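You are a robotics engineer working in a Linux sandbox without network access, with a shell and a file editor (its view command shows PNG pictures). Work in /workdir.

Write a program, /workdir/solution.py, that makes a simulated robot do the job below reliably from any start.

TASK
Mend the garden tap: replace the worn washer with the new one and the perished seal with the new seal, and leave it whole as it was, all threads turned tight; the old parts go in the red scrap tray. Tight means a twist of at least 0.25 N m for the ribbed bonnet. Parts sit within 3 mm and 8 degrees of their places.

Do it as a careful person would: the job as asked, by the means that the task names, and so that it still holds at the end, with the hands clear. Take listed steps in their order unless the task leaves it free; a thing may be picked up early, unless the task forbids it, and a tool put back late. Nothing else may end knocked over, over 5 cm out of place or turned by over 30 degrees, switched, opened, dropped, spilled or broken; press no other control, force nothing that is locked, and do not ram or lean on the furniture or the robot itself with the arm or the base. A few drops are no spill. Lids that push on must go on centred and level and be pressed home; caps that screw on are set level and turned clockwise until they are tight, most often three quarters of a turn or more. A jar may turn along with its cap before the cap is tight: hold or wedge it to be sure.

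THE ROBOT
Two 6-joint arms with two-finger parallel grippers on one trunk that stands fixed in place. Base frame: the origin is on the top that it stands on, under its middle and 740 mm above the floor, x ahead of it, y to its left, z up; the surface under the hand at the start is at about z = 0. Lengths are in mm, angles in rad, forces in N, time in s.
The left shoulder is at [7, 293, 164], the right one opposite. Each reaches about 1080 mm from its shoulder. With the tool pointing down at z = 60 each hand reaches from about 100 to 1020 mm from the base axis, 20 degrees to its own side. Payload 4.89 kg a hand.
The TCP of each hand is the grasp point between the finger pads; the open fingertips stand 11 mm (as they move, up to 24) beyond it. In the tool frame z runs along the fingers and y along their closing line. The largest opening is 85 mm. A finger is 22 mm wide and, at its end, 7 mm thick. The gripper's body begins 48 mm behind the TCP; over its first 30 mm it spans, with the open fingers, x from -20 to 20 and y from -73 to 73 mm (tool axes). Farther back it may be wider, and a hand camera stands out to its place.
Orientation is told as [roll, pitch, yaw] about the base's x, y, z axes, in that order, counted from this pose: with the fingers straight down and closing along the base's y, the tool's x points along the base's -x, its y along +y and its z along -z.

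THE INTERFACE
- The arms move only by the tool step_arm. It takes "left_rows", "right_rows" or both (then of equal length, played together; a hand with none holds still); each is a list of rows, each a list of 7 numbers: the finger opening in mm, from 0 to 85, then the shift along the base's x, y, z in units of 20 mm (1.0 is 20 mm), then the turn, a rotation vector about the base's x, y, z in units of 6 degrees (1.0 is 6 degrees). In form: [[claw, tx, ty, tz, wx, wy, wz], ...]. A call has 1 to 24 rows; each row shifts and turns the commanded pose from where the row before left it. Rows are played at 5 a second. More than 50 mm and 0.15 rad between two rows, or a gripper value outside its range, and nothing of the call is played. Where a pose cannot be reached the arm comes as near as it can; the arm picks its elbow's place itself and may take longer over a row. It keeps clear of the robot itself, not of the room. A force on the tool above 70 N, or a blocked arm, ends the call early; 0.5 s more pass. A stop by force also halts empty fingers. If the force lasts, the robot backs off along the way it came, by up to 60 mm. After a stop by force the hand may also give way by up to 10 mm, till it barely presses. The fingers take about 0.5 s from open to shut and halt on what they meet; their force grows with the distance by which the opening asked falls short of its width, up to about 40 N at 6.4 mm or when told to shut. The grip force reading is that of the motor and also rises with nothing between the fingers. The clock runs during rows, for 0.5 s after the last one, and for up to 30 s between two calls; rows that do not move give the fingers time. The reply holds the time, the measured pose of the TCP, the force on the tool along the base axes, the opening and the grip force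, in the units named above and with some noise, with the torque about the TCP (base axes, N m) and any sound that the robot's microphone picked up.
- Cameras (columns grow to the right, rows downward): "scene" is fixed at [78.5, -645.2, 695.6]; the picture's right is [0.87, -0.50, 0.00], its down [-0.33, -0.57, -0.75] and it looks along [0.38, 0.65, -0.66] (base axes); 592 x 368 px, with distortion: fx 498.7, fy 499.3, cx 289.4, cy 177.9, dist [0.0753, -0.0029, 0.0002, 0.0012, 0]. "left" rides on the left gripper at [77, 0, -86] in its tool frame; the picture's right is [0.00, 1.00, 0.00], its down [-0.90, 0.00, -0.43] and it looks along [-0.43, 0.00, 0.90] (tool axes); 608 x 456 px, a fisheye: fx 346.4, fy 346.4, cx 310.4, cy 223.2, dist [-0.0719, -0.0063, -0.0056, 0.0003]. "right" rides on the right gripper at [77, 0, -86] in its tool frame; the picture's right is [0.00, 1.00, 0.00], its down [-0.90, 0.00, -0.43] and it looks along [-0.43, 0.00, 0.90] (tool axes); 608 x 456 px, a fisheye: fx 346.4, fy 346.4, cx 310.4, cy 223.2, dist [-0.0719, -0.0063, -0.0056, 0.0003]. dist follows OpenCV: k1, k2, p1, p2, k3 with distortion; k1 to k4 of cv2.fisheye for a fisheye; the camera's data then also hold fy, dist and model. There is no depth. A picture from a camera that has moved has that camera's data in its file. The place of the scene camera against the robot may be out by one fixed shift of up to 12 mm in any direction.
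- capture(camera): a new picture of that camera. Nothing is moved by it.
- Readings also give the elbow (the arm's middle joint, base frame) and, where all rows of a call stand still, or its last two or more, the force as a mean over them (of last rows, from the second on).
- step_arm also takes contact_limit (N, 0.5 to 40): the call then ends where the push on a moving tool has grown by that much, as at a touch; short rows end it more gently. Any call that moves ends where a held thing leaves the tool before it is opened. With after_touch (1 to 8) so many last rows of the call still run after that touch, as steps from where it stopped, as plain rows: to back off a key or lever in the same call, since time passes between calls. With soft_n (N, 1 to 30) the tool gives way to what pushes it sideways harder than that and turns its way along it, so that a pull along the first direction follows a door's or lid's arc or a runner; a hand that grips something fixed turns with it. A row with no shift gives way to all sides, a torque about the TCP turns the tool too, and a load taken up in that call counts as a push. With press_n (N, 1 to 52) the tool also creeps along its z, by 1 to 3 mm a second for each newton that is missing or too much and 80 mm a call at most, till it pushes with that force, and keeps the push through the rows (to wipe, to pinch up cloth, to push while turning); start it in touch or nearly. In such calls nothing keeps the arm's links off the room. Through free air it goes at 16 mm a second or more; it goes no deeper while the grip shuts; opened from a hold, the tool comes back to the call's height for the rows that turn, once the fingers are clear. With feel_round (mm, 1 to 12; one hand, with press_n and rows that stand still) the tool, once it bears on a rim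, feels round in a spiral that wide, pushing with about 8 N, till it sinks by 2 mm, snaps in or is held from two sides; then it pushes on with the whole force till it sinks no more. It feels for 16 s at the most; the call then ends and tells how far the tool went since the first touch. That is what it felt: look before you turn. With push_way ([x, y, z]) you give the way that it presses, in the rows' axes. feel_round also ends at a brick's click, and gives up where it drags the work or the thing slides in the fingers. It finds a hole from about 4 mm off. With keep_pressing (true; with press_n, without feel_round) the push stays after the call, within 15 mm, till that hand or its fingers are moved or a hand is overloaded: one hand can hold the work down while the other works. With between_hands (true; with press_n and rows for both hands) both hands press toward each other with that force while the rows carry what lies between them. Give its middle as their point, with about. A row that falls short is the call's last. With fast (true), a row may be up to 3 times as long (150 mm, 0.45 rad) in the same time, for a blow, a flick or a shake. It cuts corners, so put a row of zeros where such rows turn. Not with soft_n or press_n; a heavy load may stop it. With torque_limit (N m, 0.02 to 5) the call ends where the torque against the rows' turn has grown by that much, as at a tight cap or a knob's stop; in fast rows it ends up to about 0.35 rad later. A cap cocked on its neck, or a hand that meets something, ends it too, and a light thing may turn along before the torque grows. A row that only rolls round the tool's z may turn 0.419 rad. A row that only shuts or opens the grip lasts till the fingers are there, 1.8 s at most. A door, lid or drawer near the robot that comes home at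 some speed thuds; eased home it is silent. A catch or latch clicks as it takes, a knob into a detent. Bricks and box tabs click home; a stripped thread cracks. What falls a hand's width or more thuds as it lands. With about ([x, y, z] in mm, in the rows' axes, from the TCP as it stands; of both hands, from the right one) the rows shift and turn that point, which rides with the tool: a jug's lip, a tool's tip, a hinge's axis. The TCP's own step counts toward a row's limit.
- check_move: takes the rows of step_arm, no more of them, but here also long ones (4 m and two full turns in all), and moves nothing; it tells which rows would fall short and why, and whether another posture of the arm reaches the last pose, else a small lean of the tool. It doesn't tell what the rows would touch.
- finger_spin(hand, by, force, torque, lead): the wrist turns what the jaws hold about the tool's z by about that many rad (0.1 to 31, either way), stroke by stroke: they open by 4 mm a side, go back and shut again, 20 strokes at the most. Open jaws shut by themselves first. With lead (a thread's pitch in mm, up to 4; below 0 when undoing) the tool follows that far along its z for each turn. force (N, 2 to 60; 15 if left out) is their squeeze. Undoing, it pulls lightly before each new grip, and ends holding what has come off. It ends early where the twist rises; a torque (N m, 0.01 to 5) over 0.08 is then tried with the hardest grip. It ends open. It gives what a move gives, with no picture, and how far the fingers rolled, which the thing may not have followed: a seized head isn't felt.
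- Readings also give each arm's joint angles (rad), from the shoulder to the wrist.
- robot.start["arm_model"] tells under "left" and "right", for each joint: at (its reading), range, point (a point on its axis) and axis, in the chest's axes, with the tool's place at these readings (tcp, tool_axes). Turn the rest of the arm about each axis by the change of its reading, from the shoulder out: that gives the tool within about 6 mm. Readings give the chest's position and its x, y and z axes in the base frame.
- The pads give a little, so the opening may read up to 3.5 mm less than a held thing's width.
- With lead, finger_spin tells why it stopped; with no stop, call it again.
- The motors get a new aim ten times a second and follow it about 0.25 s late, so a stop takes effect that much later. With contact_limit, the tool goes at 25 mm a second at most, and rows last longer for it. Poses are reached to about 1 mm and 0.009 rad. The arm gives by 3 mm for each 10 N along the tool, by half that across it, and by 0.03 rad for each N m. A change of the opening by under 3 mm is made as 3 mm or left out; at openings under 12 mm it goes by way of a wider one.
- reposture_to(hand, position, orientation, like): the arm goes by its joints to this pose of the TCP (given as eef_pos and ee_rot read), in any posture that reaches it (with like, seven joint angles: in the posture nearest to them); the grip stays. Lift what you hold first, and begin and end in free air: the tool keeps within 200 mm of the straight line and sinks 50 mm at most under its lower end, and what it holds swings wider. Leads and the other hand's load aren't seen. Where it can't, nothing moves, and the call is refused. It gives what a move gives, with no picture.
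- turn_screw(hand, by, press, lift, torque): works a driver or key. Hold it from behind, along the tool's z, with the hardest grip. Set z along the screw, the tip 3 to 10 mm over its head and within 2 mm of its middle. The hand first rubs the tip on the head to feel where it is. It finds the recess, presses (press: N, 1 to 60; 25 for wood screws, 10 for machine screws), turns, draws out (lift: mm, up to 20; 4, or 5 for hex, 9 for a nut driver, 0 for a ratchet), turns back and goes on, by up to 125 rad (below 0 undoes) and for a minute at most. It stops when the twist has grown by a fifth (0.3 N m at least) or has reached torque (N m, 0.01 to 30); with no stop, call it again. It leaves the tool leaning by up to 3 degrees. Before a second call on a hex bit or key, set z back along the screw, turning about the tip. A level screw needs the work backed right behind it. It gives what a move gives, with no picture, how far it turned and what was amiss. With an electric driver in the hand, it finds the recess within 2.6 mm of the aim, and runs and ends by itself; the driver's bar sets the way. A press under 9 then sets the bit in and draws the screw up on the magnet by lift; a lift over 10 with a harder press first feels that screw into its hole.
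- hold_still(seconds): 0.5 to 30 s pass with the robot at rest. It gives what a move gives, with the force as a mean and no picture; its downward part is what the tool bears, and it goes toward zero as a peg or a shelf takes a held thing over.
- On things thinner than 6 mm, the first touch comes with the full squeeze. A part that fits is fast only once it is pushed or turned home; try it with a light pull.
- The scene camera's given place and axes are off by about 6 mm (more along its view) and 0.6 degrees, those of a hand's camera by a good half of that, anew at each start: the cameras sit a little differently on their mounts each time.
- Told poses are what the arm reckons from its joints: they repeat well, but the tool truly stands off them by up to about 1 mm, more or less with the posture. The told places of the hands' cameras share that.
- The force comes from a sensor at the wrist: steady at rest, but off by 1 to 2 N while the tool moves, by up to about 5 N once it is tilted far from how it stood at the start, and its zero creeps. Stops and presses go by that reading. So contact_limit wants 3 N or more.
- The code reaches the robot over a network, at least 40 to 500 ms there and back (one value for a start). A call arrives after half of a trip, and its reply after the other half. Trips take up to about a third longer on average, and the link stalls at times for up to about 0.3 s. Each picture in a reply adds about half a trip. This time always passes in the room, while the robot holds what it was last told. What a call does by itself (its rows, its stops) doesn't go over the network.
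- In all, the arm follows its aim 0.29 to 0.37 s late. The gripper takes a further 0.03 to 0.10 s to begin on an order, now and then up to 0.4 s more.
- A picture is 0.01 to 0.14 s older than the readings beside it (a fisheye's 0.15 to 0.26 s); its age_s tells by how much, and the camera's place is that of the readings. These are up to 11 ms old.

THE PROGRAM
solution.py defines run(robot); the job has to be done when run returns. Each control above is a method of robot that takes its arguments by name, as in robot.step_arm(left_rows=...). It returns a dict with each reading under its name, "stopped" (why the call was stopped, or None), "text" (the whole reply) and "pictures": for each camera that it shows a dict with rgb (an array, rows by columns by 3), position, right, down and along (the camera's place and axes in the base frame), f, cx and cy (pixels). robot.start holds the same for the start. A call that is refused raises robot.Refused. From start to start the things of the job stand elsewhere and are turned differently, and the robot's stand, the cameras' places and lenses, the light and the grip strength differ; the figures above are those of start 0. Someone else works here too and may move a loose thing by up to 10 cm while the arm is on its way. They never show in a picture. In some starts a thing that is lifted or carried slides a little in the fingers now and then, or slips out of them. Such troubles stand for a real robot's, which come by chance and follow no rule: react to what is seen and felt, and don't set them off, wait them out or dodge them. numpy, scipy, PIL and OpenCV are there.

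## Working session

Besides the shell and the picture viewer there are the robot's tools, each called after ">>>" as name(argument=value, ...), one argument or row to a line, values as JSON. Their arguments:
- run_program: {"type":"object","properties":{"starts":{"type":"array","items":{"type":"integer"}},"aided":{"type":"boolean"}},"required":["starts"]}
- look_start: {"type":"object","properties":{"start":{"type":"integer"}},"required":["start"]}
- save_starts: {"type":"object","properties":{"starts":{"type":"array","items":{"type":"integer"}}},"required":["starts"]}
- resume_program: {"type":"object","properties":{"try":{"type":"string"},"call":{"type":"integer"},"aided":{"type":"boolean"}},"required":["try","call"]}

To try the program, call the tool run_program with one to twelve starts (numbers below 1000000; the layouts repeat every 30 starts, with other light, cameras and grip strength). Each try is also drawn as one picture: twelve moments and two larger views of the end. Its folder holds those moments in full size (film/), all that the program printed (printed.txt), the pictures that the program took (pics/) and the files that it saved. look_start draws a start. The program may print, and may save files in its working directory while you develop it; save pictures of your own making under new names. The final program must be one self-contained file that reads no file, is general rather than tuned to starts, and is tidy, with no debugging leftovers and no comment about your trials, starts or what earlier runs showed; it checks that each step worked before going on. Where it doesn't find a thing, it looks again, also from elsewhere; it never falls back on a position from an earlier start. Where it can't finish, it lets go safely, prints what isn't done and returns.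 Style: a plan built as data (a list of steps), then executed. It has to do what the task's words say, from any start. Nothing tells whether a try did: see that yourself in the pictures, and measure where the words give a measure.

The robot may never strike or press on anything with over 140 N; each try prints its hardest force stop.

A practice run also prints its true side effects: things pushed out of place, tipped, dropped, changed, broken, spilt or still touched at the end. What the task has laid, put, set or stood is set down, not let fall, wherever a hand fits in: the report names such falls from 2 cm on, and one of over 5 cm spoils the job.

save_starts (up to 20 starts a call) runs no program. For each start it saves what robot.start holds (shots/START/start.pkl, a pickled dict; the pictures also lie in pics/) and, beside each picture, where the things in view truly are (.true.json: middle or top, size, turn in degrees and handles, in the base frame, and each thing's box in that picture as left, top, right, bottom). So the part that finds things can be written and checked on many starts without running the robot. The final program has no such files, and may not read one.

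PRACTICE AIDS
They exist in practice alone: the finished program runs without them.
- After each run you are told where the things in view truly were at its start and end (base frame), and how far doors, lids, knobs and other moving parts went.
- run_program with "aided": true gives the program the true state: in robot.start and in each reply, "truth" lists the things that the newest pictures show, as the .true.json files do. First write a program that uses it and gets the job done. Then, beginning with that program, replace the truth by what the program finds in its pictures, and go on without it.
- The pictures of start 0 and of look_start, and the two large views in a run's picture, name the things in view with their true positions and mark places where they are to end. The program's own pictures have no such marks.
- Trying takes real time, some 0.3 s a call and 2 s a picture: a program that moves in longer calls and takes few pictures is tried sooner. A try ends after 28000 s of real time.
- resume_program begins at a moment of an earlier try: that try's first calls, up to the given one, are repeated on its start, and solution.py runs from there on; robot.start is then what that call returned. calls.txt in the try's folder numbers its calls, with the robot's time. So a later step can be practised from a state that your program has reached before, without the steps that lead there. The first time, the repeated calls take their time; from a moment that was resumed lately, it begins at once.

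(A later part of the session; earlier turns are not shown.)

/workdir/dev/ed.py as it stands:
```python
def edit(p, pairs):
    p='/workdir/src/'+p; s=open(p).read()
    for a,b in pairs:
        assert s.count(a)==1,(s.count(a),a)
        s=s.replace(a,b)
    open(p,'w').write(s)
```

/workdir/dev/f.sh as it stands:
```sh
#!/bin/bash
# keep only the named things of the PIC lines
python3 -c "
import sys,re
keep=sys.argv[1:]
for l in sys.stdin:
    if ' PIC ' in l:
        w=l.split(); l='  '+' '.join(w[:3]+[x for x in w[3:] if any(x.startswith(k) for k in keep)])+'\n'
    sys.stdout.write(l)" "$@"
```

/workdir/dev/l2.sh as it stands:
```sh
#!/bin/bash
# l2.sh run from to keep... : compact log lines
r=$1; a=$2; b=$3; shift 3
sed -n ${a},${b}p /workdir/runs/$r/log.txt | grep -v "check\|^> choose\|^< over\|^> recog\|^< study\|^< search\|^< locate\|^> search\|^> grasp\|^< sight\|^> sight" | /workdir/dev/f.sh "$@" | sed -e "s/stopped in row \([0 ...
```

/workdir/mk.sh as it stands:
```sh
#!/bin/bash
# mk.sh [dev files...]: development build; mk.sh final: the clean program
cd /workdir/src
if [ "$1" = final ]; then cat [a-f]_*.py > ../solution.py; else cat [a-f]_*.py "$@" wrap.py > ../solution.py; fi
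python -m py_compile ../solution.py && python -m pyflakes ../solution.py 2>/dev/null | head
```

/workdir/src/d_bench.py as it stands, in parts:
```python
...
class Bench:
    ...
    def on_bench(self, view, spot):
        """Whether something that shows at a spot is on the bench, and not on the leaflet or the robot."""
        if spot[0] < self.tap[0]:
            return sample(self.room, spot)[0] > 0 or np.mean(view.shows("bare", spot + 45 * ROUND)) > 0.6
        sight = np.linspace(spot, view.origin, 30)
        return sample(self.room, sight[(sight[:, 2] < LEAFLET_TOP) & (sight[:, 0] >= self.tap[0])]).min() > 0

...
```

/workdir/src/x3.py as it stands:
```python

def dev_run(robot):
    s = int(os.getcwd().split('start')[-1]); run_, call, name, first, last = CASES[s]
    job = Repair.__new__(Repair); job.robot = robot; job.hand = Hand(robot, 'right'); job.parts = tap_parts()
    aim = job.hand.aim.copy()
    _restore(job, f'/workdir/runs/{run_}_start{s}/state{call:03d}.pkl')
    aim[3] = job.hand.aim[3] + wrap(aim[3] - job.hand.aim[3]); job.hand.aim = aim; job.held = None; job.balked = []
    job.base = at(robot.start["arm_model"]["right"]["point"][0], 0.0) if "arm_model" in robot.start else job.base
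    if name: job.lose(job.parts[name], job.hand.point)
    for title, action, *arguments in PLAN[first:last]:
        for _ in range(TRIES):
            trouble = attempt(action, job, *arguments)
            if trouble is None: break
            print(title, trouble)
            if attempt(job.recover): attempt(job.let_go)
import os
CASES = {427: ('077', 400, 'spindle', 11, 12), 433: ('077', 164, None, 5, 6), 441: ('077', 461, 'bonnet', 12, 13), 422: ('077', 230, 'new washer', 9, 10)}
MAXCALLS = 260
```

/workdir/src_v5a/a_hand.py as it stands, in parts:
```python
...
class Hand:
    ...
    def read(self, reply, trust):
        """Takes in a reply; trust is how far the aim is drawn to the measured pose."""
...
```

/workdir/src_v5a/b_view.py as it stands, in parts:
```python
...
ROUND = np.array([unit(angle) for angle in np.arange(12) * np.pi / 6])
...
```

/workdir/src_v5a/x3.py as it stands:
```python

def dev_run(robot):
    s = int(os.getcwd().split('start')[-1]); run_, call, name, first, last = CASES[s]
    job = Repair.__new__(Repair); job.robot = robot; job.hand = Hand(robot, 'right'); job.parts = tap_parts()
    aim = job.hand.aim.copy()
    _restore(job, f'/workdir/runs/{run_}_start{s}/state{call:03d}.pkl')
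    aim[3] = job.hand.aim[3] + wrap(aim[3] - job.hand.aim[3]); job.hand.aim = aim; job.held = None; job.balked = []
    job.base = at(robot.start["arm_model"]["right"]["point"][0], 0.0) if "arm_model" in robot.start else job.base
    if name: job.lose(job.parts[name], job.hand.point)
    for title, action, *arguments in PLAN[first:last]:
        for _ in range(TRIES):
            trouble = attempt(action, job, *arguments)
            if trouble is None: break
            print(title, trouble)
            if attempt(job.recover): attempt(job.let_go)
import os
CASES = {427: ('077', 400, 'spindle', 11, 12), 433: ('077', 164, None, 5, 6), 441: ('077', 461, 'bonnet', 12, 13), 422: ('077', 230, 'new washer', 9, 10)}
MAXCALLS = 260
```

```bash
cd /workdir && python - <<'E'
exec(open('/workdir/dev/ed.py').read())
import re
edit('d_bench.py',[("spot + 45 * ROUND)) > 0.6","spot + 45 * ROUND)) > 0.35")])
L=open('/workdir/runs/086_start459/log.txt').read(); i=L.index('DROP new washer'); st=int(re.findall(r'STATE .* call (\d+)',L[:i])[-1]); print(L[i:i+700])
s=open('src/x3.py').read(); s=re.sub(r"CASES = .*",f"CASES = {{473: ('086', 170, None, 4, 7), 459: ('086', {st}, 'new washer', 9, 10)}}",s).replace("MAXCALLS = 260","MAXCALLS = 380"); open('src/x3.py','w').write(s)
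E
./mk.sh x3.py
```

```text
DROP new washer [214.0, -201.6, 178.2]
  #357 step2 t657 [214.0, -201.7, 178.2] [-0.007, 0.089, 0.351] F [1.2, -1.0, -0.3] Tz 0.01 w 0.0  
  #358 step2 t658 [214.0, -201.6, 178.1] [-0.007, 0.089, 0.351] F [0.8, -1.1, -0.2] Tz 0.01 w 24.2  
<! offer Trouble('the new washer slipped out of the fingers') 
<! drop_in Trouble('the new washer slipped out of the fingers') 
> recover [] 
> drop_in ['new washer'] 
> fetch ['new washer'] 
> locate ['new washer'] 
> search ['new washer'] 
> study ['new washer', [212.54, -202.56, 0.0]] 
  #359 check every row is in reach
  #360 step20 t664 [212.1, -203.0, 136.1] [-0.001, 0.005, -2.092] F [0.8, 0.3, 1.1] Tz 0.05 w 70.6  
  #361 PIC 54 newwash[267,-300,8]/
```

>>> resume_program(
  try="runs/086_start473",
  call=170,
  aided=true,
)

```text
start 473: the program ran to its end; ended at 753 s after 285 calls; force stops 0; side effects: none; picture: runs/087_start473/film.png
truly, at the start (base frame, mm): new washer middle [136.0, -169.0, 16.0], turned 34.0 degrees; new seal middle [307.0, -70.0, 21.0], turned -68.0 degrees; ribbed bonnet middle [268.0, 50.0, 110.0], turned -90.0 degrees; blue handwheel middle [268.0, 50.0, 152.0], turned -90.0 degrees; perished seal middle [268.0, 50.0, 90.0], turned -90.0 degrees; tap scrap top [288.0, 300.0, 4.0], turned -90.0 degrees; lid middle [678.0, 530.0, 153.0], turned -90.0 degrees; garden tap leaflet middle [552.0, 52.0, 133.0], turned -108.0 degrees; red scrap tray middle [288.0, 300.0, 11.0], turned -90.0 degrees; penetrating oil can middle [678.0, 530.0, 81.0], turned -90.0 degrees; single bobbin block middle [307.0, -70.0, 11.0], turned -68.0 degrees
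truly, at the end (base frame, mm): new washer middle [136.0, -169.0, 16.0], turned 34.0 degrees; new seal middle [292.0, -74.0, 22.0], turned -65.0 degrees; brass spindle middle [38.0, 41.0, 8.0], turned 45.0 degrees; ribbed bonnet middle [172.0, 96.0, 19.0], turned -120.0 degrees; blue handwheel middle [175.0, 5.0, 11.0], turned -29.0 degrees; worn washer middle [288.0, 330.0, 20.0], turned -122.0 degrees; perished seal middle [268.0, 50.0, 90.0], turned -90.0 degrees; tap scrap top [288.0, 300.0, 4.0], turned -90.0 degrees; red scrap tray middle [288.0, 300.0, 11.0], turned -90.0 degrees; garden tap leaflet middle [552.0, 52.0, 133.0], turned -108.0 degrees; single bobbin block middle [296.0, -77.0, 11.0], turned -66.0 degrees; lid middle [678.0, 530.0, 153.0], turned -90.0 degrees; penetrating oil can middle [678.0, 530.0, 81.0], turned -90.0 degrees
lift out the spindle no pose for the spindle is in reach
take out the worn washer and ease the new seal up on its bobbin the worn washer slipped out of the fingers
take out the worn washer and ease the new seal up on its bobbin the worn washer slipped out of the fingers
```

```bash
cd /workdir && python - <<'E'
exec(open('/workdir/dev/ed.py').read())
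edit('d_bench.py',[("spot + 45 * ROUND)) > 0.35","spot + 45 * ROUND)) > 0.6")])
E
./mk.sh x3.py; n=$(grep -n "> turn_up \['worn" runs/087_start473/log.txt | head -1 | cut -d: -f1); dev/l2.sh 087_start473 $((n-2)) $((n+130)) worwash block | grep -v "recognise\|w 69\|w 70" | cut -c1-128 | head -48
```

```text
> turn_up ['worn washer'] 
< choose [267.77,-42.0,27.39,0.26,0.18,-0.68]
  #82 step16 t414 [267.3,-42.5,155.4] [-0.005,-0.7,0.263] F [0.6,1.2,0.0] Tz -0.12 w 23.9  
  #83 step2 t415 [268.4,-42.1,155.2] [-0.005,-0.7,0.263] F [0.6,1.3,-0.1] Tz -0.13 w 23.9  
  #84 step2 t417 [267.0,-41.6,155.1] [-0.005,-0.7,0.265] F [0.2,0.8,-0.2] Tz -0.1 w 23.9  
  #85 step24 t422 [266.8,-41.6,78.8] [-0.005,-0.7,0.265] F [0.2,0.7,0.1] Tz -0.09 w 23.9 {cl: 3.0} 
  #86 step24 t428 [267.3,-42.0,43.0] [0.005,-0.698,0.257] F [0.7,1.5,-0.3] Tz -0.14 w 23.9 {cl: 3.0} 
  #87 step11 t430 [267.2,-42.2,35.3] [0.005,-0.698,0.257] F [0.5,0.5,0.5] Tz -0.09 w 23.9 {cl: 3.0} ['TOUCH 7l']
  #88 step1 t431 [267.3,-42.1,37.1] [0.005,-0.698,0.257] F [0.3,0.9,-0.8] Tz -0.1 w 23.9  
  #89 step2 t433 [267.3,-42.1,37.2] [0.005,-0.698,0.257] F [0.3,0.8,-0.7] Tz -0.08 w 0.0  
  #90 step2 t434 [267.3,-42.1,37.2] [0.005,-0.698,0.257] F [0.3,1.0,-0.8] Tz -0.1 w 23.9  
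< grasp False
> locate ['worn washer'] 
> study ['worn washer',[300.02,-33.46,9.79]] 
  #91 step3 t436 [267.0,-42.2,155.8] [0.006,-0.697,0.257] F [1.0,1.5,-1.1] Tz -0.15 w 23.9  
  #94 PIC 19 worwash[290,-36,10]/115 block[307,-71,11]
  #97 PIC 20 worwash[290,-36,10]/115 block[307,-71,11]
  #100 PIC 21 worwash[290,-36,10]/115 block[307,-71,11]
   AT worn washer bench [284.38 -37.45   9.93] tilt 83 way -165 [sc 0.68 al 0.99 seen 0.92 ov 0.56]
> turn_up ['worn washer'] 
< choose [268.09,-41.74,25.7,0.26,0.18,-0.68]
  #102 step16 t452 [268.5,-41.9,156.2] [0.005,-0.7,0.257] F [0.6,0.9,-0.3] Tz -0.09 w 24.4  
  #103 step24 t458 [268.6,-41.8,79.7] [-0.007,-0.7,0.265] F [0.5,0.7,0.0] Tz -0.07 w 24.4 {cl: 3.0} 
  #104 step24 t464 [268.6,-41.6,43.4] [-0.007,-0.7,0.265] F [0.4,0.6,-0.1] Tz -0.09 w 24.4 {cl: 3.0} 
  #105 step12 t466 [268.6,-42.0,35.5] [-0.007,-0.702,0.266] F [0.4,0.8,0.7] Tz -0.11 w 24.4 {cl: 3.0} ['TOUCH 8l']
  #106 step1 t467 [268.6,-42.0,36.4] [-0.007,-0.7,0.265] F [0.3,1.4,0.1] Tz -0.14 w 24.4  
  #107 step2 t469 [268.6,-42.0,36.4] [-0.007,-0.7,0.265] F [0.1,1.6,0.3] Tz -0.18 w 0.0  
  #108 step2 t470 [268.6,-42.0,36.3] [-0.007,-0.7,0.265] F [0.1,1.6,0.0] Tz -0.18 w 23.9  
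< grasp False
> locate ['worn washer'] 
> study ['worn washer',[300.21,-33.29,7.84]] 
  #109 step3 t472 [267.9,-41.6,155.9] [-0.007,-0.7,0.265] F [1.0,0.8,-1.0] Tz -0.09 w 23.9  
  #112 PIC 22 worwash[290,-36,10]/115 block[307,-71,11]
  #115 PIC 23 worwash[290,-36,10]/115 block[307,-71,11]
  #118 PIC 24 worwash[290,-36,10]/115 block[307,-71,11]
   AT worn washer bench [284.79 -37.51   9.74] tilt 78 way -164 [sc 0.68 al 0.99 seen 0.92 ov 0.57]
> winkle_out ['worn washer'] 
< choose [285.58,-40.35,26.53,-1.3,0.34,0.09]
  #121 step24 t491 [288.2,-52.5,155.9] [0.047,0.333,-1.155] F [-0.2,0.0,-0.2] Tz -0.03 w 47.6  
  #122 step2 t492 [288.6,-53.6,155.9] [0.002,0.354,-1.297] F [0.0,0.6,0.0] Tz 0.0 w 47.6  
  #123 step2 t494 [289.3,-53.3,156.7] [0.002,0.353,-1.297] F [-0.3,-0.2,0.0] Tz -0.03 w 47.6  
  #124 step24 t499 [289.7,-53.4,64.3] [0.002,0.353,-1.297] F [-0.6,-0.1,0.1] Tz -0.03 w 47.6 {cl: 3.0} 
  #125 step14 t503 [286.6,-42.2,31.8] [0.002,0.353,-1.297] F [-0.5,-0.1,0.8] Tz -0.03 w 47.6 {cl: 3.0} ['TOUCH 13']
  #126 step1 t504 [286.7,-42.0,32.8] [0.002,0.353,-1.297] F [-0.5,0.3,-0.1] Tz -0.03 w 47.6  
  #127 step3 t506 [287.5,-42.9,36.7] [0.0,0.352,-1.299] F [1.5,-3.0,8.8] Tz -0.05 w 6.5  
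  #128 step8 t508 [290.8,-55.6,71.0] [-0.003,0.353,-1.299] F [-0.6,-0.3,-0.9] Tz -0.05 w 6.8 {cl: 10.0} 
> put_aside [] 
< choose [196.0,-80.0,35.77,0.0,0.0,0.0]
```

>>> resume_program(
  try="runs/086_start459",
  call=358,
  aided=true,
)

```text
start 459: the program ran to its end; ended at 1219 s after 380 calls; force stops 0; side effects: none; picture: runs/088_start459/film.png
truly, at the start (base frame, mm): new washer middle [235.0, -278.0, 16.0], turned -43.0 degrees; new seal middle [168.0, -187.0, 21.0], turned -60.0 degrees; brass spindle middle [168.0, -50.0, 125.0], turned -90.0 degrees; ribbed bonnet middle [168.0, -50.0, 110.0], turned -90.0 degrees; blue handwheel middle [168.0, -50.0, 152.0], turned -90.0 degrees; perished seal middle [168.0, -50.0, 90.0], turned -90.0 degrees; tap scrap top [188.0, 200.0, 4.0], turned -90.0 degrees; garden tap leaflet middle [386.0, -188.0, 133.0], turned -93.0 degrees; steel parts dish middle [548.0, -570.0, 21.0], turned -90.0 degrees; lid middle [578.0, 430.0, 153.0], turned -90.0 degrees
truly, at the end (base frame, mm): new washer middle [274.0, -303.0, 7.0], turned 141.0 degrees; new seal middle [168.0, -48.0, 99.0], turned -157.0 degrees; brass spindle middle [265.0, -37.0, 8.0], turned -151.0 degrees; ribbed bonnet middle [197.0, 324.0, 19.0], turned 117.0 degrees; blue handwheel middle [293.0, 268.0, 11.0], turned 0.0 degrees; worn washer middle [187.0, 229.0, 20.0], turned 171.0 degrees; perished seal middle [189.0, 173.0, 6.0], turned 120.0 degrees; tap scrap top [188.0, 200.0, 4.0], turned -90.0 degrees; red scrap tray middle [188.0, 200.0, 11.0], turned -90.0 degrees; garden tap leaflet middle [391.0, -187.0, 133.0], turned -92.0 degrees
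put in the new washer the new washer is not to be seen
put in the new washer the new washer is not to be seen
put in the new washer the new washer is not to be seen
put in the new washer the new washer is not to be seen
put in the new washer the new washer is not to be seen
CUT: too many calls
```

```bash
cd /workdir; cp final_v4.py solution.py; grep -n -B7 "Trouble('the worn washer slipped" runs/087_start473/log.txt | grep -v "check\|<! [a-z_]*n\b" | dev/f.sh worwash | cut -c1-175 | grep -v "^[0-9]*-<!" | head -26; echo; m=$(grep -n "bonnet does not go" runs/086_start466/log.txt | head -1 | cut -d: -f1); dev/l2.sh 086_start466 $((m-22)) $((m+22)) bonnet spindle | cut -c1-120
```

```text
305-> put_aside [] 
306-> choose  
308-< choose [364.0, 107.62, 36.13, -1.57, -0.62, -0.0]
309-  #181 step24 t591 [363.5, 129.0, 178.6] [-0.188, 0.97, 1.33] F [1.0, 1.7, -0.1] Tz -0.09 w 0.0  ['stopped in row 5 (right hand): the held thing left the tool; the command
310-  #182 step2 t592 [363.5, 129.0, 178.5] [-0.189, 0.974, 1.328] F [0.8, 1.6, -0.4] Tz -0.07 w 0.0  
311-  #183 step2 t594 [363.5, 129.0, 178.5] [-0.189, 0.974, 1.328] F [0.9, 1.6, -0.4] Tz -0.08 w 23.9  
312:<! put_aside Trouble('the worn washer slipped out of the fingers') 
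313:<! turn_up Trouble('the worn washer slipped out of the fingers') 
314:<! fetch Trouble('the worn washer slipped out of the fingers') 
315:<! raise_new_seal Trouble('the worn washer slipped out of the fingers') 
--
346-  #199 step8 t623 [363.6, 34.6, 29.3] [0.005, -0.697, 1.6] F [0.2, -1.1, 0.3] Tz -0.03 w 24.4 {'contact_limit': 3.0} 
347-> grasp ['worn washer'] 
348-  #200 step2 t624 [363.9, 34.2, 30.3] [0.006, -0.698, 1.602] F [-0.4, -0.4, 3.0] Tz -0.04 w 7.3  
349-< grasp True
350-  #201 step4 t626 [363.6, 34.3, 49.1] [0.005, -0.696, 1.601] F [0.0, -0.9, -0.4] Tz -0.05 w 0.0  ['stopped in row 4 (right hand): the held thing left the tool; the command
351-  #202 step2 t627 [363.6, 34.3, 49.1] [0.005, -0.696, 1.601] F [0.0, -1.0, -0.3] Tz -0.04 w 0.0  
352-  #203 step2 t628 [363.6, 34.3, 49.1] [0.005, -0.696, 1.601] F [-0.1, -1.0, -0.4] Tz -0.04 w 23.9  
353:<! turn_up Trouble('the worn washer slipped out of the fingers') 
354:<! fetch Trouble('the worn washer slipped out of the fingers') 
355:<! raise_new_seal Trouble('the worn washer slipped out of the fingers') 

< grasp True
< pick_up True
> offer [3.5,99.9,3.0] 
  #440 step24 t770 [211.4,-67.5,206.0] [0.007,-0.007,2.559] F [-0.1,-0.1,-1.2] Tz -0.01 w 37.6  
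  #441 step9 t773 [168.3,-49.5,186.5] [-0.003,0.0,-2.782] F [-0.6,0.2,-0.8] Tz 0.02 w 37.6  
  #442 step2 t774 [168.2,-49.6,186.5] [-0.003,0.0,-2.782] F [-0.2,0.4,-1.1] Tz 0.02 w 37.6  
  #443 step20 t778 [167.7,-50.0,128.6] [-0.003,0.0,-2.782] F [-0.7,-0.3,0.0] Tz -0.01 w 37.6 {cl: 4.0} ['TOUCH 15']
  #444 step2 t779 [166.8,-49.5,133.8] [0.0,-0.007,-2.773] F [-0.4,-0.5,-1.6] Tz -0.02 w 37.6  
  #445 step2 t780 [166.5,-49.8,133.5] [0.0,-0.007,-2.782] F [-0.3,-0.1,-1.6] Tz -0.03 w 37.6  
  #446 step9 t782 [167.1,-50.0,128.8] [0.005,-0.004,-2.782] F [-0.1,0.4,0.0] Tz -0.03 w 37.6 {cl: 4.0} ['TOUCH 4l']
  #447 step2 t783 [168.2,-49.3,133.8] [0.004,-0.004,-2.782] F [-0.9,0.1,-2.1] Tz -0.03 w 37.6  
  #448 step2 t784 [169.1,-49.3,134.1] [-0.008,0.0,-2.782] F [-1.0,0.2,-1.3] Tz -0.05 w 37.6  
  #449 step9 t786 [168.3,-49.7,129.3] [-0.005,-0.002,-2.782] F [-3.1,-2.2,-1.5] Tz -0.01 w 37.6 {cl: 4.0} ['TOUCH 3l']
  #450 step2 t787 [169.3,-50.2,135.2] [0.002,0.002,-2.783] F [-0.8,-0.4,-1.7] Tz -0.03 w 37.6  
  #451 step2 t788 [168.2,-51.0,134.9] [0.002,0.002,-2.783] F [-0.9,0.8,-1.4] Tz -0.01 w 37.6  
  #452 step9 t790 [168.2,-49.7,130.1] [0.002,0.002,-2.783] F [-0.3,3.1,-4.2] Tz 0.01 w 37.6 {cl: 4.0} ['TOUCH 3l']
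  #453 step2 t791 [167.5,-49.7,136.3] [-0.003,-0.01,-2.782] F [-0.5,-0.1,-1.7] Tz -0.05 w 37.6  
  #454 step2 t792 [167.6,-48.5,135.6] [-0.003,-0.01,-2.782] F [-0.1,-0.5,-1.3] Tz -0.03 w 37.6  
  #455 step9 t794 [168.1,-49.5,132.3] [0.011,-0.003,-2.781] F [1.3,-2.4,-2.6] Tz 0.01 w 37.6 {cl: 4.0} ['TOUCH 3l']
> release ['lost'] 
  #456 step2 t795 [167.5,-48.6,133.4] [0.0,-0.007,-2.779] F [-0.6,-0.2,-0.4] Tz -0.01 w 56.0  
  #457 step4 t797 [166.6,-48.2,169.9] [0.0,-0.007,-2.779] F [-0.4,0.1,-1.3] Tz -0.02 w 56.0  
<! offer Trouble('the bonnet does not go into its place') 
<! screw_on_bonnet Trouble('the bonnet does not go into its place') 
> recover [] 
  #458 step1 t798 [166.6,-48.2,203.7] [0.0,-0.006,-2.779] F [-0.4,0.1,-0.7] Tz -0.03 w 56.0  
> screw_on_bonnet [] 
> stroke [] 
< stroke [-1.7,3.5]
> fetch ['bonnet'] 
  #460 step16 t802 [167.4,-48.0,188.0] [-0.007,0.0,-1.573] F [-0.7,0.1,-0.2] Tz 0.01 w 56.0  
  #461 step2 t804 [168.1,-49.8,186.9] [-0.007,0.0,-1.573] F [-0.5,0.2,-0.6] Tz -0.01 w 56.0  
  #462 step15 t808 [168.4,-49.5,124.4] [-0.007,0.0,-1.573] F [-0.3,0.2,0.0] Tz 0.0 w 56.0 {cl: 5.0} 
  #463 step2 t810 [168.3,-49.4,124.6] [-0.005,-0.002,-1.573] F [-0.6,-0.1,0.1] Tz -0.02 w 38.8  
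< grasp True
< grasp_in_tap True
> draw_out [] 
  #464 step16 t814 [167.6,-50.0,185.3] [-0.005,-0.002,-1.573] F [-0.5,-0.2,-1.1] Tz -0.02 w 38.8  
> offer [3.5,99.9,3.0] 
  #465 step17 t818 [167.8,-49.6,185.0] [-0.002,0.0,-2.782] F [-0.7,0.0,-1.1] Tz 0.01 w 38.8  
  #466 step20 t822 [168.0,-49.7,124.8] [0.0,0.0,-2.784] F [-0.9,-0.1,0.5] Tz 0.0 w 38.8 {cl: 4.0} ['TOUCH 17']
  #467 step1 t823 [168.0,-49.7,124.8] [0.0,0.0,-2.784] F [-1.2,-0.7,3.2] Tz 0.0 w 38.8  
```

```bash
cd /workdir && ./mk.sh final && wc -l solution.py && awk 'length>120' solution.py | head && (python -m pyflakes solution.py || true) && grep -n -i -E "debug|trial|start [0-9]|run [0-9]|TODO|print\(" solution.py | head -40; diff final_v4.py solution.py | wc -l; ls
```

```text
1803 solution.py
1797:            print(f"{title}: {trouble}")
1801:            print("Not done:", "; ".join(step[0] for step in PLAN[index:]))
1803:    print("The tap is mended.")
307
__pycache__
dev
final_v4.py
mk.sh
pics
runs
shots
solution.py
src
src_v1
src_v2
src_v3
src_v4
src_v5a
start0
v
python3.13: No module named pyflakes
```

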